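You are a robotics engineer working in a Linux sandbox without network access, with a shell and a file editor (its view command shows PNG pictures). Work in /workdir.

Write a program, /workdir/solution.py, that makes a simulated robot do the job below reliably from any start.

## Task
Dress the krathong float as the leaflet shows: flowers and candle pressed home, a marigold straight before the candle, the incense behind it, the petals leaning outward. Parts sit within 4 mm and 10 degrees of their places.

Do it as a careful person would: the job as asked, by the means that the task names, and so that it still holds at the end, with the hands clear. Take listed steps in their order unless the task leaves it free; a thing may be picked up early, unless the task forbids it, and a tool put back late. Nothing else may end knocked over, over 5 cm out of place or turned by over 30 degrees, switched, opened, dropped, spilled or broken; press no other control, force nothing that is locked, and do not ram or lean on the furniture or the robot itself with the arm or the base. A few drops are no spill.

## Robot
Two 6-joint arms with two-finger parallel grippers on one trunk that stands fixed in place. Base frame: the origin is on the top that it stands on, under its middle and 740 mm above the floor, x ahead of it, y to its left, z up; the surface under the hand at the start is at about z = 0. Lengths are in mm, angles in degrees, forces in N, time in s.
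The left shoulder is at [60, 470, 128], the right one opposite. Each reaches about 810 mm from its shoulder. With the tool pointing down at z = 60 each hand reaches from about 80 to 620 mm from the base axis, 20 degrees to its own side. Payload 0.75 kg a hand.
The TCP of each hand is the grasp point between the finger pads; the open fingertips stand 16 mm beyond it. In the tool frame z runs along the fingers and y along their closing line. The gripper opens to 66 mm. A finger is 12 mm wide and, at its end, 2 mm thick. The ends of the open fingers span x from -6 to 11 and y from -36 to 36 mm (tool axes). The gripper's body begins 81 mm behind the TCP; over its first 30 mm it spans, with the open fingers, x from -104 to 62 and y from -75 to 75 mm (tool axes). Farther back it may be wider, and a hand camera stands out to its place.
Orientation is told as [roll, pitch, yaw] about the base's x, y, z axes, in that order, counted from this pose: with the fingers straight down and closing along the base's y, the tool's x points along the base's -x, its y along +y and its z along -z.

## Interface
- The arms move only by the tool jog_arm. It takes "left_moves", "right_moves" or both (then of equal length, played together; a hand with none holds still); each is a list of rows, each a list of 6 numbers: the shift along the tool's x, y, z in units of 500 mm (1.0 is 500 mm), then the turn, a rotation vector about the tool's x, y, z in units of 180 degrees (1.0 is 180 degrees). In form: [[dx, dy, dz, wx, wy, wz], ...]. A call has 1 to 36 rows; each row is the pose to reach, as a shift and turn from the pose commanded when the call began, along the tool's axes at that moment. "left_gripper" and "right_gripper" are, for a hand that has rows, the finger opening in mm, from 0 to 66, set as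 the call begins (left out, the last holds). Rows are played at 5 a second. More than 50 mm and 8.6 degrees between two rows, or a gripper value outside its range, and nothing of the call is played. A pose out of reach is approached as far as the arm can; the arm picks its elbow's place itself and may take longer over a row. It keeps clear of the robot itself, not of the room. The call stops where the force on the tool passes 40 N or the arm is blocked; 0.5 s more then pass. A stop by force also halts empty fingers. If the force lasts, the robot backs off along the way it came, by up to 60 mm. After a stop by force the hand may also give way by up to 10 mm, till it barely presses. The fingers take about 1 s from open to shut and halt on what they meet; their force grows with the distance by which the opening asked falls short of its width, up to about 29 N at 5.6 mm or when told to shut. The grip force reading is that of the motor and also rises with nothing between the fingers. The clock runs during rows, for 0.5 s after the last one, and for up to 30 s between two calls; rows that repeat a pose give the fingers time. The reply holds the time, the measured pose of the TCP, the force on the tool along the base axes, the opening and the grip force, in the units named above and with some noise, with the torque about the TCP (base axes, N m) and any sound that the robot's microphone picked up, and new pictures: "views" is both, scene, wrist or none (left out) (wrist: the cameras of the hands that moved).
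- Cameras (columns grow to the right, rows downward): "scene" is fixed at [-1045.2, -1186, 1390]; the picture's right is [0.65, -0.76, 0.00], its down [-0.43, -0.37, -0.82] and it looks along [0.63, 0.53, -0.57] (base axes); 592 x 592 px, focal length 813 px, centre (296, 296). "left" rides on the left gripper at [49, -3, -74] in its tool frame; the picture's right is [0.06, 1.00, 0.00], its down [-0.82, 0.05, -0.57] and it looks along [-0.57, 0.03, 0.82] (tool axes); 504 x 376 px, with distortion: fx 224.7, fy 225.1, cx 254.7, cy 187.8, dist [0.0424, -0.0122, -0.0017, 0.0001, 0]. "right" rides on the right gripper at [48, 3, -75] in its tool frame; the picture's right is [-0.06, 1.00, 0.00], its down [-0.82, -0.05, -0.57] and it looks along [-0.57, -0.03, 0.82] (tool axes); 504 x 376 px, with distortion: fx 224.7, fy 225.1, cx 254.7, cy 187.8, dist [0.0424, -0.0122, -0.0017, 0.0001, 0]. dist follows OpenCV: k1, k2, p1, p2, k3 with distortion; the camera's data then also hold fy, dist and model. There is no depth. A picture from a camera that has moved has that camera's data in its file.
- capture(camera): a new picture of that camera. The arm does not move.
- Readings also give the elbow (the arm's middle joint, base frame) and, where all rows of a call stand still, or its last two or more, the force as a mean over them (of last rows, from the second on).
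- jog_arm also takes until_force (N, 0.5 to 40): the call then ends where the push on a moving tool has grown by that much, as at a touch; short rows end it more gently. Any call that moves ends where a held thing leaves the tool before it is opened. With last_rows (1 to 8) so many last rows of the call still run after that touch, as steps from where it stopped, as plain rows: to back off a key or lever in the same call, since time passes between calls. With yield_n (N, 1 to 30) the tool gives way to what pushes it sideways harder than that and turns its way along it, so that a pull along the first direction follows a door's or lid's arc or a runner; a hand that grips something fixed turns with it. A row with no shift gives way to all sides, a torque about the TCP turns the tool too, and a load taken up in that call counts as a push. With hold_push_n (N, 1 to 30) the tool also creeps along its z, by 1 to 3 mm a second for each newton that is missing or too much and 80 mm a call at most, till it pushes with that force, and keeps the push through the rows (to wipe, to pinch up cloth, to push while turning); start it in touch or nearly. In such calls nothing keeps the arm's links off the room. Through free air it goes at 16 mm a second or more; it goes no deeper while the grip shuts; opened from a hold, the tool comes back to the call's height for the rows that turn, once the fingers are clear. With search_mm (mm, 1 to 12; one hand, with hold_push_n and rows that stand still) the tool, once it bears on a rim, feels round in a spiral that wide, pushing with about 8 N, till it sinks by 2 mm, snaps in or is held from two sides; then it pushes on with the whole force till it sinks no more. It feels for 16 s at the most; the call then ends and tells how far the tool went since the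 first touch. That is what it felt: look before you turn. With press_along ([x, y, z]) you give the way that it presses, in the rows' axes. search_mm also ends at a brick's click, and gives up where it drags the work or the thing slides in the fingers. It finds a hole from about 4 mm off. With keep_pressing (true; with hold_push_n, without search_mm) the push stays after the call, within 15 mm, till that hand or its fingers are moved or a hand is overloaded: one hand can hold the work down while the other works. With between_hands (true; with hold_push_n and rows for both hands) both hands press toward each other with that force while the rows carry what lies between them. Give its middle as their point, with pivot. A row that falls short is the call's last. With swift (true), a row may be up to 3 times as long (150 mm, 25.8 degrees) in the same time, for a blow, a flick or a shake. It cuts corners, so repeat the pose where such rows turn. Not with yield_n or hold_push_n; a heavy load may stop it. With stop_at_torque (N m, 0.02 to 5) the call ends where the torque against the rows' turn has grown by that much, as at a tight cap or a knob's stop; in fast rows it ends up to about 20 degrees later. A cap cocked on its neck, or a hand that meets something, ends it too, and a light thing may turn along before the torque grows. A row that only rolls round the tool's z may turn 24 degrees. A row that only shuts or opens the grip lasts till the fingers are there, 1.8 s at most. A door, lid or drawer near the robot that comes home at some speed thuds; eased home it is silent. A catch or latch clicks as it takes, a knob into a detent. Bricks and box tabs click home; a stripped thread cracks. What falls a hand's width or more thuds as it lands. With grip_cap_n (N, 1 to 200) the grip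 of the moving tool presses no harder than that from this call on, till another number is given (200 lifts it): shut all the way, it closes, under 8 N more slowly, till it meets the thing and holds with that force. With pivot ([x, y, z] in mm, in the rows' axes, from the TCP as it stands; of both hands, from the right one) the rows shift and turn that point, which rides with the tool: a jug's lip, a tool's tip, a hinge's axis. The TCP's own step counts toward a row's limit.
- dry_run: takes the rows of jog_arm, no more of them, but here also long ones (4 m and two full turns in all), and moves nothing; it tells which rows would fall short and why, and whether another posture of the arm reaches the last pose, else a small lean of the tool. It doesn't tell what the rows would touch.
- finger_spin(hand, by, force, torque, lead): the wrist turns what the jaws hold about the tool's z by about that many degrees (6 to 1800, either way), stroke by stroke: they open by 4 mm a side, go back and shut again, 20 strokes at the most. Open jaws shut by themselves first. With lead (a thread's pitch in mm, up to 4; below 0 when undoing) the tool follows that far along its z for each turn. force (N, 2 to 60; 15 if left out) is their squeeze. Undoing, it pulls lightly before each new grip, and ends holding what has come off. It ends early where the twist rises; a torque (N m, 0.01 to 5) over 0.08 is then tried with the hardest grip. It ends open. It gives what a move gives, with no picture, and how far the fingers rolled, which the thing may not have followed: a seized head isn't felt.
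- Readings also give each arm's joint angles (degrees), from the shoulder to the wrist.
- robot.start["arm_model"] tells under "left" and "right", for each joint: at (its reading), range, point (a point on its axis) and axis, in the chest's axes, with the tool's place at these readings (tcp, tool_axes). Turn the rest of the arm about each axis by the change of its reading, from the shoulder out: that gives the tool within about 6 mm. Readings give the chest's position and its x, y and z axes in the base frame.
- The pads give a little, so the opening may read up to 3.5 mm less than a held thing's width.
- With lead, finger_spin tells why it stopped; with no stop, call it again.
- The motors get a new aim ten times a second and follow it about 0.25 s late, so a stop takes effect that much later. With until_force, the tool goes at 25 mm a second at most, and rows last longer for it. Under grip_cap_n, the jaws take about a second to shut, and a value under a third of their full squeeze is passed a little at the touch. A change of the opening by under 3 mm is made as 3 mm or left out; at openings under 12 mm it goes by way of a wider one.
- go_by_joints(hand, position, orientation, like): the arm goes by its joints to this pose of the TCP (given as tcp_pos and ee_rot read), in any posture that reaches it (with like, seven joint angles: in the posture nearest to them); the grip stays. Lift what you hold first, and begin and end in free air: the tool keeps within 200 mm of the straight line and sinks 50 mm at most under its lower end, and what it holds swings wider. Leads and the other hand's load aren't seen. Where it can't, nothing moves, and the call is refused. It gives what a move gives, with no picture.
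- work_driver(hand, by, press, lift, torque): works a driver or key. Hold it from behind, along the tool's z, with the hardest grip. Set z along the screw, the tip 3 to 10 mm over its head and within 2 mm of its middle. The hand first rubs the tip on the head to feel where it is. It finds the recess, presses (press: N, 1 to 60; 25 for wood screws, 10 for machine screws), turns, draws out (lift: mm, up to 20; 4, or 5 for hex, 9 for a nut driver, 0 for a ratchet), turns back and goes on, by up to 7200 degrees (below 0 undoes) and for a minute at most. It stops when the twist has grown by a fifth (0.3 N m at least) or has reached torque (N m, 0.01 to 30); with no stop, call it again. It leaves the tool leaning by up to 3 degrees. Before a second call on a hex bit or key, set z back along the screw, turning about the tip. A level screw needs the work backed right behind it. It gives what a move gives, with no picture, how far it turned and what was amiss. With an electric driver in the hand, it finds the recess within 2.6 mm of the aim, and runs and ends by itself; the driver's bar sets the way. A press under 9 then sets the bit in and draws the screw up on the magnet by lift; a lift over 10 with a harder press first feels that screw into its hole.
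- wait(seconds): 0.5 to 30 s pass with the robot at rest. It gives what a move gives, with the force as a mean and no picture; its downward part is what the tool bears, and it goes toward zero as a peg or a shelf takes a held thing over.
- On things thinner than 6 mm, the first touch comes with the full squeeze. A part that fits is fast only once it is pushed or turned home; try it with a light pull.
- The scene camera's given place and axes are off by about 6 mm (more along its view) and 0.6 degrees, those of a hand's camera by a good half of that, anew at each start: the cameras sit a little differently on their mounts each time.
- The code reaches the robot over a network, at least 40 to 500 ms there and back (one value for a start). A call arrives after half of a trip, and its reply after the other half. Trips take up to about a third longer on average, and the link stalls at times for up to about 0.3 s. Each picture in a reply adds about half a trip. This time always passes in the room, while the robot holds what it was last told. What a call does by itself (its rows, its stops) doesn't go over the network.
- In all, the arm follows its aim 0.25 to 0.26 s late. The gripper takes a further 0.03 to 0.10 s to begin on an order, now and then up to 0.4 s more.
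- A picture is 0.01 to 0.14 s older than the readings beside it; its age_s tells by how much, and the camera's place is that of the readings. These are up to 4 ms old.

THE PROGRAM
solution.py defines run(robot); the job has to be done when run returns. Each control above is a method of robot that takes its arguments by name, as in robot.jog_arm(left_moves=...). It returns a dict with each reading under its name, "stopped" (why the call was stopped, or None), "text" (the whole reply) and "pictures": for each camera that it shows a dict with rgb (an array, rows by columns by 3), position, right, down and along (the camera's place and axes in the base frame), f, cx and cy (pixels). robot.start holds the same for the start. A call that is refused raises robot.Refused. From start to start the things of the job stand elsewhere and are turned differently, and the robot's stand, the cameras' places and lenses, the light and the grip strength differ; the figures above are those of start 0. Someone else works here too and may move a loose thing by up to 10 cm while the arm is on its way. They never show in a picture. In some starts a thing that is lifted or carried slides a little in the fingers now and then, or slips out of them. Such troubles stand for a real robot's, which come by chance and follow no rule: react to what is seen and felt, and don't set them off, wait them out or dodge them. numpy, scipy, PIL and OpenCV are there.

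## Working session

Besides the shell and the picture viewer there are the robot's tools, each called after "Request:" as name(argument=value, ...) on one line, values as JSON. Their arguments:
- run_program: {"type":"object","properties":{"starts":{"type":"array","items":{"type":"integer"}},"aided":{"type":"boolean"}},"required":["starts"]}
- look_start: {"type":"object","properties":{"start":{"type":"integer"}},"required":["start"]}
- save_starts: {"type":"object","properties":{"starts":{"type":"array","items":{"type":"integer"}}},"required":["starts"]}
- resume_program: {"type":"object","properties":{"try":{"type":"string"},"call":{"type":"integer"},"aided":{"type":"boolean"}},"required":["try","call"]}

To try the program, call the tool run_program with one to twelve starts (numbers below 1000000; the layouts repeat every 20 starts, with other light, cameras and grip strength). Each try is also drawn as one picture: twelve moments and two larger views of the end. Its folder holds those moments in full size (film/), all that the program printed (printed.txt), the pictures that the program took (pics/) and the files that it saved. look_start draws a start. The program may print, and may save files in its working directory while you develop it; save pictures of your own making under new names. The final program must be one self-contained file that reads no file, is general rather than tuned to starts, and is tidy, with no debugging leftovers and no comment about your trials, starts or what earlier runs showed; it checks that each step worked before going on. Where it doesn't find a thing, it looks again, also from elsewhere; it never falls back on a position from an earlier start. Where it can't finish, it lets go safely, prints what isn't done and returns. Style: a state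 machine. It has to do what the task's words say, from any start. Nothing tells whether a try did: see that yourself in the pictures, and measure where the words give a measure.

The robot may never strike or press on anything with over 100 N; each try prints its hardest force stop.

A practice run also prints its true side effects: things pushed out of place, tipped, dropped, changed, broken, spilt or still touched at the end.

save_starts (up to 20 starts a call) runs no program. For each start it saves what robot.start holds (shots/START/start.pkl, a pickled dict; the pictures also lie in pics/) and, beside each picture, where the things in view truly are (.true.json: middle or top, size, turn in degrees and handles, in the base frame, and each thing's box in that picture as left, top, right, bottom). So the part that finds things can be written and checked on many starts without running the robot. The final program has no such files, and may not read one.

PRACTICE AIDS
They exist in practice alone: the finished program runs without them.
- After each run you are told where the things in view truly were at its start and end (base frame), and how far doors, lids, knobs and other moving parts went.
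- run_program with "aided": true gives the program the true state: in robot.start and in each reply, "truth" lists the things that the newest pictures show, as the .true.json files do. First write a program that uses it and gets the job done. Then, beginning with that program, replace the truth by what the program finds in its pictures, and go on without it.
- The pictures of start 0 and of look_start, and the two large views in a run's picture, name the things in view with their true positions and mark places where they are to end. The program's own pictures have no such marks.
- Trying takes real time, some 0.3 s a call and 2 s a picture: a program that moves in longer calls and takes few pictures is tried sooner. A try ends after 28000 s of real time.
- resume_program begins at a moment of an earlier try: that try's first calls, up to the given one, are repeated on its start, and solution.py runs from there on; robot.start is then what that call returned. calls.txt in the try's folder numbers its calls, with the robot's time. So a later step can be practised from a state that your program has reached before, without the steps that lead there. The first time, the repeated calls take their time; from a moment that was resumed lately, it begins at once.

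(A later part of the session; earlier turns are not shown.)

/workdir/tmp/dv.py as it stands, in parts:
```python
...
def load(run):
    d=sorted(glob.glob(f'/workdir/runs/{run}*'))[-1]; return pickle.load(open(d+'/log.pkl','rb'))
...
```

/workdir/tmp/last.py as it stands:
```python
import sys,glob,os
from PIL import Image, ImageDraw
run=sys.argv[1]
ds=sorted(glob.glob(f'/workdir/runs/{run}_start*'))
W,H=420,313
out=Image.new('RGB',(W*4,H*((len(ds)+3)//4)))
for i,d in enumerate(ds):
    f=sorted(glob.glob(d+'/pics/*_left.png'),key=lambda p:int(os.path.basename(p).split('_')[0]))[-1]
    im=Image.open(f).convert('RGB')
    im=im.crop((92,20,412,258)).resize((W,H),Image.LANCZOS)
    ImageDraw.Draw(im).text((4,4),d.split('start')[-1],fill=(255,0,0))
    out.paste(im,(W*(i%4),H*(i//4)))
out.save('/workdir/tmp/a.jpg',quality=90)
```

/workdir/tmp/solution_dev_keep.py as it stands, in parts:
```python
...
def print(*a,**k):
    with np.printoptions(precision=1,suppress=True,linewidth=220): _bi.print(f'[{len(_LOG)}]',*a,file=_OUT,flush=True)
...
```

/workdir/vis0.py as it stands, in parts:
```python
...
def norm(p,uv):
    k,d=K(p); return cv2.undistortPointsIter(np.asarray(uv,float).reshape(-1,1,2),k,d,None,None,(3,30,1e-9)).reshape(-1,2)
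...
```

View /workdir/tmp/a.jpg

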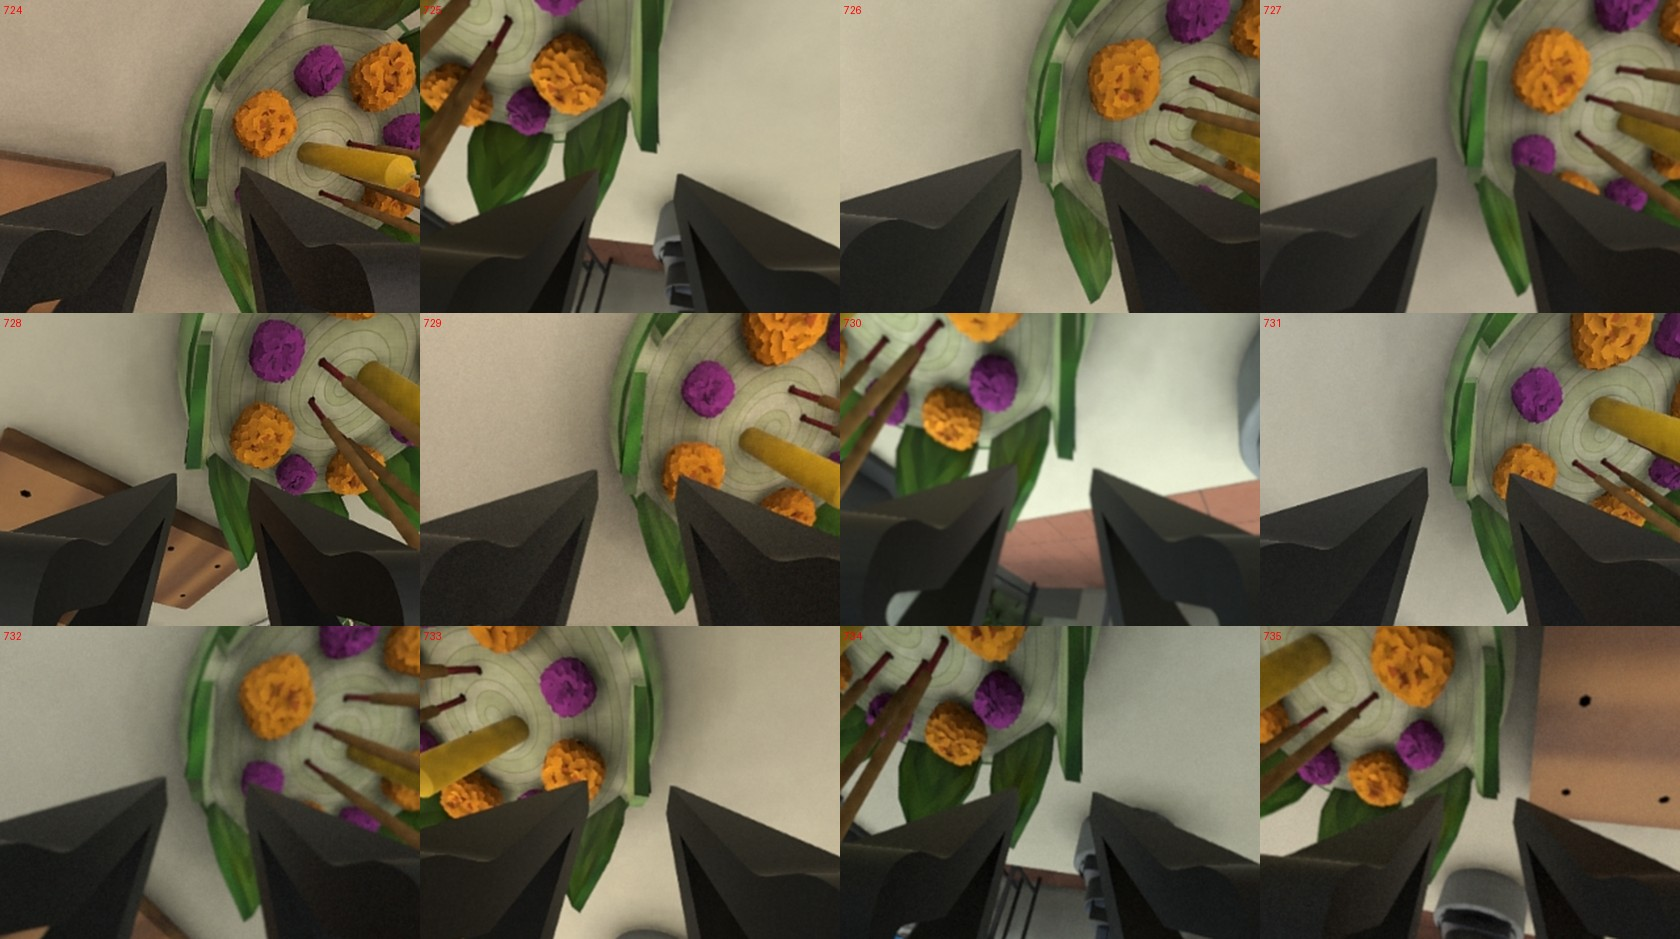

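```bash
cd /workdir && grep -n "class Slice" -A40 solution.py | head -90; cat tmp/inc2.py | head -40
```

```text
1068:class Slice(Thing):
1069-    """The banana trunk slice. The candle's front is toward its -y."""
1070-
1071-    name, top, yaws = "slice", SLICE_TOP, [0.0]
1072-    handles = ring(77, SLICE_TOP, 8)        # where fingertips may press on it to draw it
1073-    surface = np.vstack([ring(radius, SLICE_TOP, int(0.8 * radius)) for radius in np.arange(9.0, 90.0, 8.0)]
1074-                        + [ring(SLICE_RADIUS, height, 60) for height in (12, 24)])
1075-
1076-    def __init__(self):
1077-        self.seats = [Seat(("marigold", "amaranth")[k % 2], rot_z(45 * k) @ shift(53, 0, 0)) for k in range(8)]
1078-        self.seats += [Seat("candle", shift(0, -13, 0))]
1079-        self.seats += [Seat("incense", shift(x, y, 0)) for x, y in ((18, 12), (0, 19), (-18, 12))]
1080-        self.seats += [Seat("petal", rot_z(22.5 + 45 * k) @ shift(79, 0, 0)) for k in range(8)]
1081-
1082-    def distance(self, points):
1083-        return np.linalg.norm(points[..., :2], axis=-1) - SLICE_RADIUS
1084-
1085-    def score(self, view):
1086-        cream = view.mask("cream")
1087-        return cream - 0.6 * view.mask("cloth") * (1 - cream) - view.mask("wood")
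1088-
1089-    def parts(self):
1090-        return [seat.part for seat in self.seats if seat.part]
1091-
1092-    def free(self, view, pose):
1093-        """A mask of what shows past the hand and the parts that stand in the slice."""
1094-        return view.free_of([apply(pose @ part.local, part.kind.body) for part in self.parts()])
1095-
1096-    def rim(self, view, pose, free):
1097-        points, normals = silhouette(view, apply(pose, ring(SLICE_RADIUS - 2.5, SLICE_TOP, 90)), 5)
1098-        shown = view.in_sight(points, free)
1099-        return points[shown], normals[shown]
1100-
1101-    def slot_edges(self, view, pose, free):
1102-        edges = [np.hstack(silhouette(view, apply(pose, seat.mouth), 2.0)) for seat in self.seats
1103-                 if seat.kind == "petal" and not seat.part and view.shows(view.project(apply(pose, seat.mouth))).any()]
1104-        edges = np.vstack(edges + [np.zeros((0, 5))])
1105-        edges = edges[view.in_sight(edges[:, :3], free)]
1106-        return edges[:, :3], -edges[:, 3:]
1107-
1108-    def match_rim(self, view, pose, reach):
import sys,glob,pickle,numpy as np,cv2
H=np.array([[0,19],[18,12],[-18,12]],float)
def R(a): a=np.radians(a); return np.array([[np.cos(a),-np.sin(a)],[np.sin(a),np.cos(a)]])
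out=[]
for run in sys.argv[1:]:
  for d in sorted(glob.glob(f'/workdir/runs/{run}*')):
    L=pickle.load(open(d+'/log.pkl','rb'))
    caps=[e for e in L if e.get('truth') and e['call']=='capture']
    acc={}
    # last 12 views (petal phase): the slice jiggles a bit, so averaging helps
    for e in caps[-14:]:
        t=e['truth']; s=[x for x in t if 'slice' in x['name']]
        if not s or 'things' not in e: continue
        s=s[0]; c=np.array(s['centre'][:2])
        fl=[np.array(x['centre'][:2]) for x in t if 'flower' in x['name'] and x['centre'][2]>35]
        # refine centre with the flowers
        yaw=s['yaw']
        if fl:
            ang=np.array([np.degrees(np.arctan2(*(f-c)[::-1]))-yaw for f in fl]); k=np.round(ang/45)*45
            c=np.mean([c]+[f-R(yaw+kk)@[53,0] for f,kk in zip(fl,k)],axis=0)
        for x in t:
            if 'incense' in x['name']:
                p=R(-yaw)@(np.array(x['centre'][:2])-c)
                best=min(((np.linalg.norm(R(a)@p-h),i,a) for a in (0,) for i,h in enumerate(H)))
                acc.setdefault(best[1],[]).append(np.r_[p-H[best[1]],x['tilt']])
    for i,v in acc.items(): out.append(np.r_[i,np.median(v,axis=0) if 0 else np.mean(v[-8:],axis=0)])
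out=np.array(out); r=np.hypot(out[:,1],out[:,2])
print(len(out),np.percentile(r,[0,5,25,50,75,95,100]).round(2),'over4',(r>4).mean().round(2))
for i in range(3): print(i,out[out[:,0]==i,1:3].mean(axis=0).round(2))
im=np.full((520,520,3),255,np.uint8); cv2.circle(im,(260,260),200,(0,0,0),1)
for o in out: cv2.circle(im,(int(260+50*o[1]),int(260-50*o[2])),4,[(255,0,0),(0,160,0),(0,0,255)][int(o[0])],-1)
cv2.imwrite('inc.png',im)
```

```bash
cd /workdir && cat > tmp/meas.py <<'E'
import sys,numpy as np
def R(a): a=np.radians(a); return np.array([[np.cos(a),-np.sin(a)],[np.sin(a),np.cos(a)]])
for line in sys.stdin:
    if not line.strip(): continue
    name,s,P,I,F=line.split('|')
    rows=lambda t:[np.array(x.split(),float) for x in t.split(',')]
    x,y,yaw=map(float,s.split()); loc=lambda p:R(-yaw)@(p[:2]-[x,y])
    pe=[];pa=[]
    for p in rows(P):
        l=loc(p); k=round((np.degrees(np.arctan2(l[1],l[0]))-22.5)/45); a=22.5+45*k
        pe.append(np.linalg.norm(l-R(a)@[86.7,0])); pa.append(abs((p[2]-yaw-a-90+180)%360-180))
    ie=[min(np.linalg.norm(loc(p)-h) for h in ((18,12),(0,19),(-18,12))) for p in rows(I)]
    fe=[]
    for j,p in enumerate(rows(F)):
        fe.append(min(np.linalg.norm(loc(p)-R(90*k+45*(j%2))@[53,0]) for k in range(4)))
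    print(name,'petal max %.1f mm %.1f deg'%(max(pe),max(pa)),'| incense',np.round(ie,1),'| flower max %.1f'%max(fe))
E
python tmp/meas.py <<'E'
724|249 122 -36|229 37 -13,165 142 -103,176 76 -58,334 101 77,296 48 32,203 196 -148,270 206 167,324 167 122|272 125,244 145,264 137|218 79,302 130,206 153,197 113
725|237 106 143|215 22 -14,281 32 31,162 62 -59,193 181 -149,321 84 76,311 150 121,152 128 -104,259 190 166|212 110,243 90,223 88|268 149,229 159,279 75,184 99
726|264 87 117|207 22 -41,198 143 -131,271 1 4,351 93 94,177 80 -86,257 174 -176,330 31 49,321 153 139|259 68,244 81,248 95|311 111,280 137,288 40,248 37
727|229 107 163|238 20 6,174 39 -39,296 52 51,161 161 -129,315 116 96,284 174 141,220 193 -174|243 87,220 91,205 98|244 158,203 153,213 56,275 132,279 92
728|234 104 168|148 88 -80,185 32 -35,319 119 100,249 18 10,219 189 -170,305 54 55,283 175 145,162 152 -125|250 92,230 81,217 97|245 155,278 132,223 52,263 59
729|222 99 22|221 12 -1,283 38 44,160 39 -46,309 98 89,135 100 -91,162 161 -136,284 160 134,224 186 179|204 105,218 120,235 121|271 119,201 51,242 50,271 78
730|135 168 74|222 177 97,190 235 142,49 157 -83,125 254 -173,67 222 -128,82 99 -38|122 155,115 170,129 185|150 219,182 193,84 182,110 214,121 117,89 142
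731|198 71 -97|154 -4 -30,221 -13 15,114 48 -75,122 114 -120,273 27 60,281 93 105,174 155 -165,241 146 150|209 84,214 65,210 54|250 64,230 29,145 78,156 39
732|242 110 134|208 30 -23,322 75 67,162 77 -68,162 143 -113,274 29 22,323 142 112,277 189 157,210 190 -158|217 114,227 94,248 86|205 148,243 163,280 147,295 109
733|243 118 -20|246 32 2,184 55 -43,307 60 47,156 115 -88,302 182 137,330 121 92,240 205 -178,180 178 -133|247 134,227 136,267 125|261 168,195 96,293 100,291 141
734|221 106 99|199 22 -14,146 62 -59,265 32 31,136 127 -104,295 151 121,305 85 76,242 190 166,176 181 -149|208 87,205 101,207 126|213 159,252 149,168 98,189 64
735|235 87 110|232 0 -2,294 23 43,172 28 -47,322 84 88,148 90 -92,299 146 133,176 151 -137,239 174 178|234 65,221 82,219 103|217 137,187 109,186 69,213 39
E
```

```text
724 petal max 1.7 mm 0.5 deg | incense [4.1 3.7 3.9] | flower max 0.8
725 petal max 1.1 mm 0.5 deg | incense [4.4 4.6 3.8] | flower max 1.1
726 petal max 1.2 mm 0.5 deg | incense [3.5 4.  3.9] | flower max 0.6
727 petal max 1.6 mm 0.5 deg | incense [3.3 4.1 4.3] | flower max 1.4
728 petal max 1.2 mm 0.5 deg | incense [3.6 4.4 3.3] | flower max 1.0
729 petal max 1.3 mm 0.5 deg | incense [3.6 4.6 4.2] | flower max 0.8
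730 petal max 1.5 mm 0.5 deg | incense [3.6 3.7 3.7] | flower max 0.9
731 petal max 1.4 mm 0.5 deg | incense [4.6 4.7 3.3] | flower max 0.8
732 petal max 1.6 mm 0.5 deg | incense [3.9 3.1 3.5] | flower max 0.2
733 petal max 1.7 mm 0.5 deg | incense [3.1 3.2 3.5] | flower max 0.6
734 petal max 1.8 mm 0.5 deg | incense [4.  3.4 4.2] | flower max 1.2
735 petal max 1.0 mm 0.5 deg | incense [4.2 4.1 3.5] | flower max 0.8
```

```bash
cd /workdir/tmp && python inc2.py 074 075 077 065 062 && python - <<'E'
import pickle,glob
d=sorted(glob.glob('/workdir/runs/077*'))[0]
L=pickle.load(open(d+'/log.pkl','rb'))
caps=[e for e in L if e.get('truth') and e['call']=='capture']
for x in caps[-3]['truth']:
    if 'incense' in x['name'] or 'slice' in x['name']: print(x)
for x in caps[0]['truth']:
    if 'incense' in x['name']: print(x)
E
```

```text
180 [2.39 2.99 3.5  3.81 4.04 4.35 4.84] over4 0.29
0 [0.43 0.34]
1 [-0.54  0.51]
2 [0.12 0.29]
{'name': 'banana trunk slice', 'centre': [248.0, 121.0, 18.0], 'size': [178.0, 178.0, 36.0], 'yaw': -34.0, 'tilt': 0, 'foot_top_z': [0.0, 36.0]}
{'name': 'incense stick', 'centre': [266.0, 122.0, 84.0], 'size': [5.0, 5.0, 140.0], 'yaw': -147.0, 'tilt': 4, 'foot_top_z': [14.0, 154.0]}
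{'name': 'incense stick', 'centre': [243.0, 141.0, 84.0], 'size': [5.0, 5.0, 140.0], 'yaw': 105.0, 'tilt': 3, 'foot_top_z': [14.0, 154.0]}
{'name': 'incense stick', 'centre': [261.0, 133.0, 84.0], 'size': [5.0, 5.0, 140.0], 'yaw': 170.0, 'tilt': 4, 'foot_top_z': [14.0, 154.0]}
{'name': 'incense stick', 'centre': [262.0, -271.0, 74.0], 'size': [5.0, 5.0, 140.0], 'yaw': -100.0, 'tilt': 1, 'foot_top_z': [4.0, 144.0]}
{'name': 'incense stick', 'centre': [312.0, -279.0, 74.0], 'size': [5.0, 5.0, 140.0], 'yaw': -100.0, 'tilt': 1, 'foot_top_z': [4.0, 144.0]}
{'name': 'incense stick', 'centre': [361.0, -288.0, 74.0], 'size': [5.0, 5.0, 140.0], 'yaw': -100.0, 'tilt': 1, 'foot_top_z': [4.0, 144.0]}
```

View /workdir/tmp/inc.png

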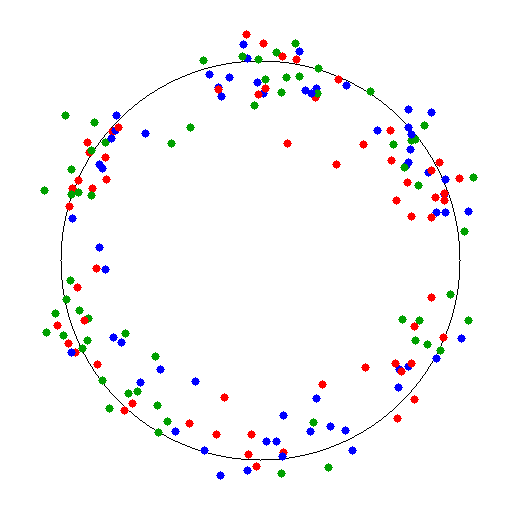

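```bash
cd /workdir
cmp solution.py tmp/final_v3.py && echo same
```

```text
same
```

Request:
run_program(starts=[736,737,738,739,740,741,742,743,744,745,746,747])

```text
start 736: the program ran to its end; ended at 875 s after 535 calls; force stops 0; side effects: none; picture: runs/079_start736/film.png
truly, at the start (base frame, mm): banana trunk slice middle [230.0, -2.0, 18.0], turned -7.0 degrees; folded leaf petal middle [284.0, 389.0, 50.0], turned -115.0 degrees; folded leaf petal middle [247.0, 308.0, 50.0], turned -115.0 degrees; folded leaf petal middle [337.0, 365.0, 50.0], turned -115.0 degrees; folded leaf petal middle [299.0, 283.0, 50.0], turned -115.0 degrees; folded leaf petal middle [390.0, 340.0, 50.0], turned -115.0 degrees; folded leaf petal middle [352.0, 259.0, 50.0], turned -115.0 degrees; folded leaf petal middle [442.0, 316.0, 50.0], turned -115.0 degrees; folded leaf petal middle [404.0, 234.0, 50.0], turned -115.0 degrees; incense stick middle [377.0, -355.0, 74.0], turned -100.0 degrees; incense stick middle [426.0, -364.0, 74.0], turned -100.0 degrees; incense stick middle [476.0, -372.0, 74.0], turned -100.0 degrees; marigold flower middle [190.0, -173.0, 28.0], turned -79.0 degrees; globe amaranth flower middle [200.0, -227.0, 27.0], turned -79.0 degrees; marigold flower middle [244.0, -163.0, 28.0], turned -79.0 degrees; globe amaranth flower middle [254.0, -217.0, 27.0], turned -79.0 degrees
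truly, at the end (base frame, mm): banana trunk slice middle [194.0, 88.0, 18.0], turned -20.0 degrees; folded leaf petal middle [198.0, 2.0, 60.0], turned 3.0 degrees; folded leaf petal middle [135.0, 24.0, 60.0], turned -42.0 degrees; folded leaf petal middle [258.0, 31.0, 60.0], turned 48.0 degrees; folded leaf petal middle [129.0, 146.0, 60.0], turned -132.0 degrees; folded leaf petal middle [107.0, 84.0, 60.0], turned -87.0 degrees; folded leaf petal middle [190.0, 175.0, 60.0], turned -177.0 degrees; folded leaf petal middle [280.0, 93.0, 60.0], turned 93.0 degrees; folded leaf petal middle [252.0, 153.0, 60.0], turned 138.0 degrees; incense stick middle [200.0, 103.0, 84.0], turned -12.0 degrees; incense stick middle [213.0, 90.0, 84.0], turned 117.0 degrees; incense stick middle [184.0, 104.0, 84.0], turned -180.0 degrees; marigold flower middle [211.0, 138.0, 38.0], turned 92.0 degrees; globe amaranth flower middle [146.0, 66.0, 37.0], turned 116.0 degrees; marigold flower middle [176.0, 39.0, 38.0], turned 19.0 degrees; globe amaranth flower middle [216.0, 41.0, 37.0], turned 101.0 degrees

start 737: the program ran to its end; ended at 939 s after 562 calls; force stops 0; side effects: none; picture: runs/079_start737/film.png
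truly, at the start (base frame, mm): banana trunk slice middle [299.0, 20.0, 18.0], turned -117.0 degrees; folded leaf petal middle [312.0, 302.0, 50.0], turned -68.0 degrees; folded leaf petal middle [346.0, 219.0, 50.0], turned -68.0 degrees; folded leaf petal middle [366.0, 324.0, 50.0], turned -68.0 degrees; folded leaf petal middle [400.0, 240.0, 50.0], turned -68.0 degrees; folded leaf petal middle [420.0, 345.0, 50.0], turned -68.0 degrees; folded leaf petal middle [453.0, 262.0, 50.0], turned -68.0 degrees; folded leaf petal middle [474.0, 367.0, 50.0], turned -68.0 degrees; folded leaf petal middle [507.0, 284.0, 50.0], turned -68.0 degrees; incense stick middle [363.0, -314.0, 74.0], turned -115.0 degrees; incense stick middle [408.0, -336.0, 74.0], turned -115.0 degrees; marigold flower middle [203.0, -153.0, 28.0], turned -90.0 degrees; globe amaranth flower middle [203.0, -208.0, 27.0], turned -90.0 degrees; marigold flower middle [258.0, -153.0, 28.0], turned -90.0 degrees; globe amaranth flower middle [258.0, -208.0, 27.0], turned -90.0 degrees; marigold flower middle [313.0, -153.0, 28.0], turned -90.0 degrees
truly, at the end (base frame, mm): banana trunk slice middle [218.0, 107.0, 18.0], turned -127.0 degrees; folded leaf petal middle [144.0, 63.0, 60.0], turned -60.0 degrees; folded leaf petal middle [262.0, 32.0, 60.0], turned 30.0 degrees; folded leaf petal middle [134.0, 129.0, 60.0], turned -105.0 degrees; folded leaf petal middle [303.0, 86.0, 60.0], turned 75.0 degrees; folded leaf petal middle [294.0, 151.0, 60.0], turned 120.0 degrees; folded leaf petal middle [175.0, 183.0, 60.0], turned -150.0 degrees; folded leaf petal middle [241.0, 191.0, 60.0], turned 165.0 degrees; folded leaf petal middle [197.0, 23.0, 60.0], turned -15.0 degrees; incense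 stick middle [236.0, 113.0, 84.0], turned 87.0 degrees; incense stick middle [233.0, 100.0, 84.0], turned 45.0 degrees; incense stick middle [220.0, 88.0, 84.0], turned -148.0 degrees; marigold flower middle [250.0, 150.0, 38.0], turned 114.0 degrees; globe amaranth flower middle [271.0, 115.0, 37.0], turned 175.0 degrees; marigold flower middle [186.0, 65.0, 38.0], turned 65.0 degrees; globe amaranth flower middle [226.0, 55.0, 37.0], turned -4.0 degrees

start 738: the program ran to its end; ended at 939 s after 581 calls; force stops 0; side effects: none; picture: runs/079_start738/film.png
truly, at the start (base frame, mm): banana trunk slice middle [193.0, 91.0, 18.0], turned -69.0 degrees; folded leaf petal middle [182.0, 396.0, 50.0], turned -84.0 degrees; folded leaf petal middle [191.0, 307.0, 50.0], turned -84.0 degrees; folded leaf petal middle [240.0, 402.0, 50.0], turned -84.0 degrees; folded leaf petal middle [249.0, 313.0, 50.0], turned -84.0 degrees; folded leaf petal middle [298.0, 408.0, 50.0], turned -84.0 degrees; folded leaf petal middle [307.0, 318.0, 50.0], turned -84.0 degrees; folded leaf petal middle [355.0, 414.0, 50.0], turned -84.0 degrees; folded leaf petal middle [364.0, 324.0, 50.0], turned -84.0 degrees; incense stick middle [232.0, -321.0, 74.0], turned -127.0 degrees; incense stick middle [272.0, -351.0, 74.0], turned -127.0 degrees; marigold flower middle [162.0, -81.0, 28.0], turned -88.0 degrees; globe amaranth flower middle [165.0, -136.0, 27.0], turned -88.0 degrees; marigold flower middle [217.0, -79.0, 28.0], turned -88.0 degrees; globe amaranth flower middle [220.0, -134.0, 27.0], turned -88.0 degrees; marigold flower middle [272.0, -77.0, 28.0], turned -88.0 degrees
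truly, at the end (base frame, mm): banana trunk slice middle [243.0, 114.0, 18.0], turned -59.0 degrees; folded leaf petal middle [192.0, 44.0, 60.0], turned -37.0 degrees; folded leaf petal middle [157.0, 102.0, 60.0], turned -82.0 degrees; folded leaf petal middle [256.0, 28.0, 60.0], turned 8.0 degrees; folded leaf petal middle [174.0, 166.0, 60.0], turned -127.0 degrees; folded leaf petal middle [313.0, 62.0, 60.0], turned 53.0 degrees; folded leaf petal middle [296.0, 184.0, 60.0], turned 143.0 degrees; folded leaf petal middle [329.0, 127.0, 60.0], turned 98.0 degrees; folded leaf petal middle [231.0, 200.0, 60.0], turned -172.0 degrees; incense stick middle [242.0, 135.0, 84.0], turned 87.0 degrees; incense stick middle [260.0, 128.0, 84.0], turned 87.0 degrees; incense stick middle [260.0, 107.0, 84.0], turned 60.0 degrees; marigold flower middle [216.0, 160.0, 38.0], turned 110.0 degrees; globe amaranth flower middle [257.0, 166.0, 37.0], turned 107.0 degrees; marigold flower middle [270.0, 69.0, 38.0], turned -70.0 degrees; globe amaranth flower middle [192.0, 127.0, 37.0], turned -91.0 degrees

start 739: the program ran to its end; ended at 970 s after 590 calls; force stops 0; side effects: none; picture: runs/079_start739/film.png
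truly, at the start (base frame, mm): banana trunk slice middle [360.0, 90.0, 18.0], turned -121.0 degrees; folded leaf petal middle [244.0, 347.0, 50.0], turned -69.0 degrees; folded leaf petal middle [276.0, 263.0, 50.0], turned -69.0 degrees; folded leaf petal middle [298.0, 368.0, 50.0], turned -69.0 degrees; folded leaf petal middle [330.0, 284.0, 50.0], turned -69.0 degrees; folded leaf petal middle [352.0, 389.0, 50.0], turned -69.0 degrees; folded leaf petal middle [384.0, 305.0, 50.0], turned -69.0 degrees; folded leaf petal middle [411.0, 397.0, 28.0], turned -68.0 degrees; folded leaf petal middle [438.0, 326.0, 50.0], turned -69.0 degrees; incense stick middle [350.0, -291.0, 74.0], turned -71.0 degrees; incense stick middle [397.0, -275.0, 74.0], turned -71.0 degrees; incense stick middle [445.0, -259.0, 74.0], turned -71.0 degrees; marigold flower middle [223.0, -119.0, 28.0], turned -87.0 degrees; globe amaranth flower middle [226.0, -174.0, 27.0], turned -87.0 degrees; marigold flower middle [277.0, -116.0, 28.0], turned -87.0 degrees; globe amaranth flower middle [280.0, -171.0, 27.0], turned -87.0 degrees
truly, at the end (base frame, mm): banana trunk slice middle [215.0, 100.0, 18.0], turned -121.0 degrees; folded leaf petal middle [145.0, 48.0, 60.0], turned -53.0 degrees; folded leaf petal middle [129.0, 112.0, 60.0], turned -98.0 degrees; folded leaf petal middle [267.0, 30.0, 60.0], turned 37.0 degrees; folded leaf petal middle [301.0, 87.0, 60.0], turned 82.0 degrees; folded leaf petal middle [285.0, 151.0, 60.0], turned 127.0 degrees; folded leaf petal middle [203.0, 14.0, 60.0], turned -8.0 degrees; folded leaf petal middle [228.0, 186.0, 60.0], turned 172.0 degrees; incense stick middle [235.0, 92.0, 84.0], turned -154.0 degrees; incense stick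 middle [232.0, 111.0, 84.0], turned -83.0 degrees; incense stick middle [219.0, 77.0, 84.0], turned -100.0 degrees; marigold flower middle [242.0, 145.0, 38.0], turned 121.0 degrees; globe amaranth flower middle [267.0, 113.0, 37.0], turned 172.0 degrees; marigold flower middle [188.0, 54.0, 38.0], turned 58.0 degrees; marigold flower middle [170.0, 127.0, 38.0], turned -132.0 degrees; globe amaranth flower middle [202.0, 151.0, 37.0], turned 125.0 degrees

start 740: the program ran to its end; ended at 1067 s after 579 calls; force stops 0; side effects: none; picture: runs/079_start740/film.png
truly, at the start (base frame, mm): banana trunk slice middle [354.0, 21.0, 18.0], turned -28.0 degrees; folded leaf petal middle [256.0, 346.0, 28.0], turned 93.0 degrees; folded leaf petal middle [244.0, 240.0, 50.0], turned -90.0 degrees; folded leaf petal middle [302.0, 330.0, 50.0], turned -90.0 degrees; folded leaf petal middle [302.0, 240.0, 50.0], turned -90.0 degrees; folded leaf petal middle [360.0, 330.0, 50.0], turned -90.0 degrees; folded leaf petal middle [360.0, 240.0, 50.0], turned -90.0 degrees; folded leaf petal middle [418.0, 330.0, 50.0], turned -90.0 degrees; folded leaf petal middle [418.0, 240.0, 50.0], turned -90.0 degrees; incense stick middle [360.0, -359.0, 74.0], turned -61.0 degrees; incense stick middle [403.0, -335.0, 74.0], turned -61.0 degrees; marigold flower middle [241.0, -152.0, 28.0], turned -98.0 degrees; globe amaranth flower middle [233.0, -207.0, 27.0], turned -98.0 degrees; marigold flower middle [296.0, -161.0, 28.0], turned -98.0 degrees; globe amaranth flower middle [288.0, -215.0, 27.0], turned -98.0 degrees; marigold flower middle [350.0, -169.0, 28.0], turned -98.0 degrees
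truly, at the end (base frame, mm): banana trunk slice middle [224.0, 95.0, 18.0], turned -36.0 degrees; folded leaf petal middle [270.0, 21.0, 60.0], turned 32.0 degrees; folded leaf petal middle [204.0, 10.0, 60.0], turned -13.0 degrees; folded leaf petal middle [309.0, 75.0, 60.0], turned 77.0 degrees; folded leaf petal middle [151.0, 48.0, 60.0], turned -58.0 degrees; folded leaf petal middle [298.0, 140.0, 60.0], turned 122.0 degrees; folded leaf petal middle [140.0, 114.0, 60.0], turned -103.0 degrees; folded leaf petal middle [245.0, 179.0, 60.0], turned 167.0 degrees; folded leaf petal middle [179.0, 168.0, 60.0], turned -148.0 degrees; incense stick middle [237.0, 106.0, 84.0], turned -35.0 degrees; incense stick middle [219.0, 112.0, 84.0], turned 168.0 degrees; incense stick middle [250.0, 93.0, 84.0], turned -13.0 degrees; marigold flower middle [181.0, 126.0, 38.0], turned -111.0 degrees; globe amaranth flower middle [277.0, 103.0, 37.0], turned -112.0 degrees; marigold flower middle [267.0, 64.0, 38.0], turned 19.0 degrees; globe amaranth flower middle [233.0, 42.0, 37.0], turned 12.0 degrees

start 741: the program ran to its end; ended at 995 s after 581 calls; force stops 0; side effects: none; picture: runs/079_start741/film.png
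truly, at the start (base frame, mm): banana trunk slice middle [243.0, 61.0, 18.0], turned 148.0 degrees; folded leaf petal middle [274.0, 422.0, 50.0], turned -115.0 degrees; folded leaf petal middle [236.0, 340.0, 50.0], turned -115.0 degrees; folded leaf petal middle [326.0, 397.0, 50.0], turned -115.0 degrees; folded leaf petal middle [288.0, 316.0, 50.0], turned -115.0 degrees; folded leaf petal middle [379.0, 373.0, 50.0], turned -115.0 degrees; folded leaf petal middle [341.0, 291.0, 50.0], turned -115.0 degrees; folded leaf petal middle [431.0, 348.0, 50.0], turned -115.0 degrees; folded leaf petal middle [393.0, 267.0, 50.0], turned -115.0 degrees; incense stick middle [252.0, -302.0, 74.0], turned -79.0 degrees; incense stick middle [301.0, -293.0, 74.0], turned -79.0 degrees; incense stick middle [350.0, -283.0, 74.0], turned -79.0 degrees; marigold flower middle [194.0, -130.0, 28.0], turned -83.0 degrees; globe amaranth flower middle [201.0, -184.0, 27.0], turned -83.0 degrees; marigold flower middle [249.0, -123.0, 28.0], turned -83.0 degrees; globe amaranth flower middle [256.0, -177.0, 27.0], turned -83.0 degrees
truly, at the end (base frame, mm): banana trunk slice middle [231.0, 108.0, 18.0], turned 146.0 degrees; folded leaf petal middle [214.0, 23.0, 60.0], turned -12.0 degrees; folded leaf petal middle [159.0, 60.0, 60.0], turned -57.0 degrees; folded leaf petal middle [279.0, 35.0, 60.0], turned 33.0 degrees; folded leaf petal middle [316.0, 90.0, 60.0], turned 78.0 degrees; folded leaf petal middle [146.0, 125.0, 60.0], turned -102.0 degrees; folded leaf petal middle [184.0, 181.0, 60.0], turned -147.0 degrees; folded leaf petal middle [304.0, 156.0, 60.0], turned 123.0 degrees; folded leaf petal middle [249.0, 193.0, 60.0], turned 168.0 degrees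; incense stick middle [208.0, 105.0, 84.0], turned 103.0 degrees; incense stick middle [244.0, 88.0, 84.0], turned -177.0 degrees; incense stick middle [218.0, 90.0, 84.0], turned 138.0 degrees; marigold flower middle [188.0, 138.0, 38.0], turned -112.0 degrees; globe amaranth flower middle [241.0, 56.0, 37.0], turned -153.0 degrees; marigold flower middle [275.0, 78.0, 38.0], turned 46.0 degrees; globe amaranth flower middle [179.0, 98.0, 37.0], turned 27.0 degrees

start 742: the program ran to its end; ended at 922 s after 574 calls; force stops 0; side effects: none; picture: runs/079_start742/film.png
truly, at the start (base frame, mm): banana trunk slice middle [270.0, 68.0, 18.0], turned 80.0 degrees; folded leaf petal middle [165.0, 254.0, 50.0], turned -101.0 degrees; folded leaf petal middle [239.0, 332.0, 50.0], turned -101.0 degrees; folded leaf petal middle [222.0, 243.0, 50.0], turned -101.0 degrees; folded leaf petal middle [296.0, 321.0, 50.0], turned -101.0 degrees; folded leaf petal middle [279.0, 233.0, 50.0], turned -101.0 degrees; folded leaf petal middle [353.0, 311.0, 50.0], turned -101.0 degrees; folded leaf petal middle [336.0, 222.0, 50.0], turned -101.0 degrees; incense stick middle [259.0, -296.0, 74.0], turned -67.0 degrees; incense stick middle [305.0, -277.0, 74.0], turned -67.0 degrees; incense stick middle [351.0, -257.0, 74.0], turned -67.0 degrees; marigold flower middle [258.0, -122.0, 28.0], turned -89.0 degrees; globe amaranth flower middle [259.0, -177.0, 27.0], turned -89.0 degrees; marigold flower middle [313.0, -121.0, 28.0], turned -89.0 degrees; globe amaranth flower middle [314.0, -176.0, 27.0], turned -89.0 degrees; marigold flower middle [368.0, -120.0, 28.0], turned -89.0 degrees
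truly, at the end (base frame, mm): banana trunk slice middle [209.0, 82.0, 18.0], turned 66.0 degrees; folded leaf petal middle [206.0, -5.0, 60.0], turned -1.0 degrees; folded leaf petal middle [269.0, 19.0, 60.0], turned 44.0 degrees; folded leaf petal middle [146.0, 21.0, 60.0], turned -46.0 degrees; folded leaf petal middle [122.0, 83.0, 60.0], turned -91.0 degrees; folded leaf petal middle [148.0, 144.0, 60.0], turned -136.0 degrees; folded leaf petal middle [295.0, 80.0, 60.0], turned 89.0 degrees; folded leaf petal middle [211.0, 169.0, 60.0], turned 179.0 degrees; folded leaf petal middle [272.0, 142.0, 60.0], turned 134.0 degrees; incense stick middle [190.0, 74.0, 84.0], turned 96.0 degrees; incense stick middle [194.0, 92.0, 84.0], turned 58.0 degrees; incense stick middle [207.0, 106.0, 84.0], turned -1.0 degrees; marigold flower middle [230.0, 130.0, 38.0], turned 170.0 degrees; globe amaranth flower middle [228.0, 32.0, 37.0], turned 129.0 degrees; marigold flower middle [160.0, 103.0, 38.0], turned 76.0 degrees; globe amaranth flower middle [258.0, 101.0, 37.0], turned 98.0 degrees

start 743: the program ran to its end; ended at 966 s after 557 calls; force stops 0; side effects: none; picture: runs/079_start743/film.png
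truly, at the start (base frame, mm): banana trunk slice middle [201.0, 23.0, 18.0], turned 131.0 degrees; folded leaf petal middle [147.0, 294.0, 50.0], turned -73.0 degrees; folded leaf petal middle [173.0, 208.0, 50.0], turned -73.0 degrees; folded leaf petal middle [203.0, 311.0, 50.0], turned -73.0 degrees; folded leaf petal middle [229.0, 225.0, 50.0], turned -73.0 degrees; folded leaf petal middle [258.0, 328.0, 50.0], turned -73.0 degrees; folded leaf petal middle [284.0, 241.0, 50.0], turned -73.0 degrees; folded leaf petal middle [314.0, 344.0, 50.0], turned -73.0 degrees; folded leaf petal middle [340.0, 258.0, 50.0], turned -73.0 degrees; incense stick middle [269.0, -354.0, 74.0], turned -91.0 degrees; incense stick middle [319.0, -355.0, 74.0], turned -91.0 degrees; incense stick middle [369.0, -356.0, 74.0], turned -91.0 degrees; marigold flower middle [141.0, -176.0, 28.0], turned -89.0 degrees; globe amaranth flower middle [141.0, -231.0, 27.0], turned -89.0 degrees; marigold flower middle [196.0, -175.0, 28.0], turned -89.0 degrees; globe amaranth flower middle [196.0, -230.0, 27.0], turned -89.0 degrees
truly, at the end (base frame, mm): banana trunk slice middle [225.0, 83.0, 18.0], turned 119.0 degrees; folded leaf petal middle [236.0, -4.0, 60.0], turned 6.0 degrees; folded leaf petal middle [158.0, 137.0, 60.0], turned -129.0 degrees; folded leaf petal middle [293.0, 29.0, 60.0], turned 51.0 degrees; folded leaf petal middle [171.0, 15.0, 60.0], turned -39.0 degrees; folded leaf petal middle [139.0, 73.0, 60.0], turned -84.0 degrees; folded leaf petal middle [312.0, 92.0, 60.0], turned 96.0 degrees; folded leaf petal middle [280.0, 150.0, 60.0], turned 141.0 degrees; folded leaf petal middle [217.0, 169.0, 60.0], turned -174.0 degrees; incense stick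 middle [222.0, 59.0, 84.0], turned -114.0 degrees; incense stick middle [206.0, 74.0, 84.0], turned -145.0 degrees; incense stick middle [205.0, 96.0, 84.0], turned 153.0 degrees; marigold flower middle [200.0, 129.0, 38.0], turned -137.0 degrees; globe amaranth flower middle [240.0, 133.0, 37.0], turned 73.0 degrees; marigold flower middle [251.0, 36.0, 38.0], turned -98.0 degrees; globe amaranth flower middle [175.0, 97.0, 37.0], turned 9.0 degrees

start 744: the program ran to its end; ended at 908 s after 584 calls; force stops 0; side effects: none; picture: runs/079_start744/film.png
truly, at the start (base frame, mm): banana trunk slice middle [357.0, 110.0, 18.0], turned -7.0 degrees; folded leaf petal middle [154.0, 364.0, 50.0], turned -73.0 degrees; folded leaf petal middle [180.0, 277.0, 50.0], turned -73.0 degrees; folded leaf petal middle [210.0, 380.0, 50.0], turned -73.0 degrees; folded leaf petal middle [236.0, 294.0, 50.0], turned -73.0 degrees; folded leaf petal middle [266.0, 397.0, 50.0], turned -73.0 degrees; folded leaf petal middle [291.0, 310.0, 50.0], turned -73.0 degrees; folded leaf petal middle [321.0, 413.0, 50.0], turned -73.0 degrees; folded leaf petal middle [347.0, 327.0, 50.0], turned -73.0 degrees; incense stick middle [262.0, -271.0, 74.0], turned -100.0 degrees; incense stick middle [312.0, -279.0, 74.0], turned -100.0 degrees; incense stick middle [361.0, -288.0, 74.0], turned -100.0 degrees; marigold flower middle [248.0, -35.0, 28.0], turned -113.0 degrees; globe amaranth flower middle [226.0, -86.0, 27.0], turned -113.0 degrees; marigold flower middle [298.0, -56.0, 28.0], turned -113.0 degrees; globe amaranth flower middle [277.0, -107.0, 27.0], turned -113.0 degrees
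truly, at the end (base frame, mm): banana trunk slice middle [248.0, 114.0, 18.0], turned -37.0 degrees; folded leaf petal middle [227.0, 30.0, 60.0], turned -14.0 degrees; folded leaf petal middle [164.0, 135.0, 60.0], turned -104.0 degrees; folded leaf petal middle [174.0, 69.0, 60.0], turned -59.0 degrees; folded leaf petal middle [332.0, 93.0, 60.0], turned 76.0 degrees; folded leaf petal middle [293.0, 40.0, 60.0], turned 31.0 degrees; folded leaf petal middle [204.0, 189.0, 60.0], turned -149.0 degrees; folded leaf petal middle [270.0, 198.0, 60.0], turned 166.0 degrees; folded leaf petal middle [323.0, 158.0, 60.0], turned 121.0 degrees; incense stick middle [268.0, 117.0, 84.0], turned -159.0 degrees; incense stick middle [243.0, 137.0, 84.0], turned 97.0 degrees; incense stick middle [257.0, 133.0, 84.0], turned -149.0 degrees; marigold flower middle [216.0, 72.0, 38.0], turned -103.0 degrees; globe amaranth flower middle [300.0, 122.0, 37.0], turned 158.0 degrees; marigold flower middle [206.0, 146.0, 38.0], turned 23.0 degrees; globe amaranth flower middle [196.0, 106.0, 37.0], turned 8.0 degrees

start 745: the program ran to its end; ended at 1051 s after 625 calls; force stops 0; side effects: none; picture: runs/079_start745/film.png
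truly, at the start (base frame, mm): banana trunk slice middle [375.0, 156.0, 18.0], turned 167.0 degrees; folded leaf petal middle [217.0, 412.0, 50.0], turned -82.0 degrees; folded leaf petal middle [230.0, 323.0, 50.0], turned -82.0 degrees; folded leaf petal middle [274.0, 420.0, 50.0], turned -82.0 degrees; folded leaf petal middle [287.0, 331.0, 50.0], turned -82.0 degrees; folded leaf petal middle [331.0, 429.0, 50.0], turned -82.0 degrees; folded leaf petal middle [345.0, 340.0, 50.0], turned -82.0 degrees; folded leaf petal middle [389.0, 437.0, 50.0], turned -82.0 degrees; folded leaf petal middle [402.0, 348.0, 50.0], turned -82.0 degrees; incense stick middle [314.0, -248.0, 74.0], turned -85.0 degrees; incense stick middle [364.0, -244.0, 74.0], turned -85.0 degrees; marigold flower middle [283.0, -42.0, 28.0], turned -94.0 degrees; globe amaranth flower middle [279.0, -97.0, 27.0], turned -94.0 degrees; marigold flower middle [338.0, -45.0, 28.0], turned -94.0 degrees; globe amaranth flower middle [334.0, -100.0, 27.0], turned -94.0 degrees; marigold flower middle [393.0, -49.0, 28.0], turned -94.0 degrees
truly, at the end (base frame, mm): banana trunk slice middle [230.0, 119.0, 18.0], turned 165.0 degrees; folded leaf petal middle [177.0, 50.0, 60.0], turned -37.0 degrees; folded leaf petal middle [143.0, 107.0, 60.0], turned -82.0 degrees; folded leaf petal middle [241.0, 33.0, 60.0], turned 8.0 degrees; folded leaf petal middle [316.0, 131.0, 60.0], turned 98.0 degrees; folded leaf petal middle [160.0, 171.0, 60.0], turned -127.0 degrees; folded leaf petal middle [219.0, 205.0, 60.0], turned -172.0 degrees; folded leaf petal middle [298.0, 66.0, 60.0], turned 53.0 degrees; folded leaf petal middle [282.0, 188.0, 60.0], turned 143.0 degrees; incense stick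 middle [244.0, 106.0, 84.0], turned 83.0 degrees; incense stick middle [211.0, 115.0, 84.0], turned 113.0 degrees; incense stick middle [224.0, 96.0, 84.0], turned 126.0 degrees; marigold flower middle [243.0, 170.0, 38.0], turned 153.0 degrees; globe amaranth flower middle [275.0, 145.0, 37.0], turned -172.0 degrees; marigold flower middle [178.0, 132.0, 38.0], turned 44.0 degrees; globe amaranth flower middle [256.0, 73.0, 37.0], turned 51.0 degrees

start 746: the program ran to its end; ended at 918 s after 548 calls; force stops 0; side effects: none; picture: runs/079_start746/film.png
truly, at the start (base frame, mm): banana trunk slice middle [344.0, 40.0, 18.0], turned 107.0 degrees; folded leaf petal middle [152.0, 329.0, 50.0], turned -93.0 degrees; folded leaf petal middle [147.0, 239.0, 50.0], turned -93.0 degrees; folded leaf petal middle [210.0, 326.0, 50.0], turned -93.0 degrees; folded leaf petal middle [205.0, 236.0, 50.0], turned -93.0 degrees; folded leaf petal middle [267.0, 323.0, 50.0], turned -93.0 degrees; folded leaf petal middle [263.0, 233.0, 50.0], turned -93.0 degrees; folded leaf petal middle [325.0, 319.0, 50.0], turned -93.0 degrees; folded leaf petal middle [321.0, 230.0, 50.0], turned -93.0 degrees; incense stick middle [243.0, -327.0, 74.0], turned -78.0 degrees; incense stick middle [292.0, -317.0, 74.0], turned -78.0 degrees; incense stick middle [341.0, -306.0, 74.0], turned -78.0 degrees; marigold flower middle [183.0, -152.0, 28.0], turned -89.0 degrees; globe amaranth flower middle [184.0, -207.0, 27.0], turned -89.0 degrees; marigold flower middle [238.0, -151.0, 28.0], turned -89.0 degrees; globe amaranth flower middle [239.0, -206.0, 27.0], turned -89.0 degrees
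truly, at the end (base frame, mm): banana trunk slice middle [278.0, 90.0, 18.0], turned 124.0 degrees; folded leaf petal middle [230.0, 17.0, 60.0], turned -33.0 degrees; folded leaf petal middle [351.0, 43.0, 60.0], turned 57.0 degrees; folded leaf petal middle [295.0, 5.0, 60.0], turned 12.0 degrees; folded leaf petal middle [363.0, 107.0, 60.0], turned 102.0 degrees; folded leaf petal middle [193.0, 72.0, 60.0], turned -78.0 degrees; folded leaf petal middle [261.0, 175.0, 60.0], turned -168.0 degrees; folded leaf petal middle [205.0, 137.0, 60.0], turned -123.0 degrees; folded leaf petal middle [326.0, 162.0, 60.0], turned 147.0 degrees; incense stick middle [275.0, 71.0, 84.0], turned -81.0 degrees; incense stick middle [259.0, 81.0, 84.0], turned -129.0 degrees; incense stick middle [258.0, 102.0, 84.0], turned 177.0 degrees; marigold flower middle [322.0, 120.0, 38.0], turned 110.0 degrees; globe amaranth flower middle [288.0, 142.0, 37.0], turned -114.0 degrees; marigold flower middle [234.0, 60.0, 38.0], turned 94.0 degrees; globe amaranth flower middle [268.0, 38.0, 37.0], turned 15.0 degrees

start 747: the program ran to its end; ended at 974 s after 584 calls; force stops 0; side effects: none; picture: runs/079_start747/film.png
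truly, at the start (base frame, mm): banana trunk slice middle [326.0, 93.0, 18.0], turned 166.0 degrees; folded leaf petal middle [258.0, 414.0, 50.0], turned -105.0 degrees; folded leaf petal middle [235.0, 327.0, 50.0], turned -105.0 degrees; folded leaf petal middle [314.0, 399.0, 50.0], turned -105.0 degrees; folded leaf petal middle [291.0, 312.0, 50.0], turned -105.0 degrees; folded leaf petal middle [370.0, 384.0, 50.0], turned -105.0 degrees; folded leaf petal middle [347.0, 297.0, 50.0], turned -105.0 degrees; folded leaf petal middle [426.0, 369.0, 50.0], turned -105.0 degrees; folded leaf petal middle [403.0, 282.0, 50.0], turned -105.0 degrees; incense stick middle [335.0, -301.0, 74.0], turned -69.0 degrees; incense stick middle [381.0, -283.0, 74.0], turned -69.0 degrees; incense stick middle [428.0, -265.0, 74.0], turned -69.0 degrees; marigold flower middle [271.0, -130.0, 28.0], turned -85.0 degrees; globe amaranth flower middle [275.0, -185.0, 27.0], turned -85.0 degrees; marigold flower middle [326.0, -126.0, 28.0], turned -85.0 degrees; globe amaranth flower middle [330.0, -181.0, 27.0], turned -85.0 degrees
truly, at the end (base frame, mm): banana trunk slice middle [228.0, 109.0, 18.0], turned 163.0 degrees; folded leaf petal middle [174.0, 41.0, 60.0], turned -39.0 degrees; folded leaf petal middle [237.0, 23.0, 60.0], turned 6.0 degrees; folded leaf petal middle [295.0, 54.0, 60.0], turned 51.0 degrees; folded leaf petal middle [315.0, 118.0, 60.0], turned 96.0 degrees; folded leaf petal middle [142.0, 100.0, 60.0], turned -84.0 degrees; folded leaf petal middle [160.0, 163.0, 60.0], turned -129.0 degrees; folded leaf petal middle [283.0, 176.0, 60.0], turned 141.0 degrees; folded leaf petal middle [219.0, 196.0, 60.0], turned -174.0 degrees;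 incense stick middle [238.0, 92.0, 84.0], turned 96.0 degrees; incense stick middle [226.0, 89.0, 84.0], turned 10.0 degrees; incense stick middle [205.0, 105.0, 84.0], turned -25.0 degrees; marigold flower middle [243.0, 160.0, 38.0], turned -144.0 degrees; globe amaranth flower middle [203.0, 156.0, 37.0], turned -107.0 degrees; marigold flower middle [213.0, 58.0, 38.0], turned -78.0 degrees; globe amaranth flower middle [275.0, 134.0, 37.0], turned 107.0 degrees
```

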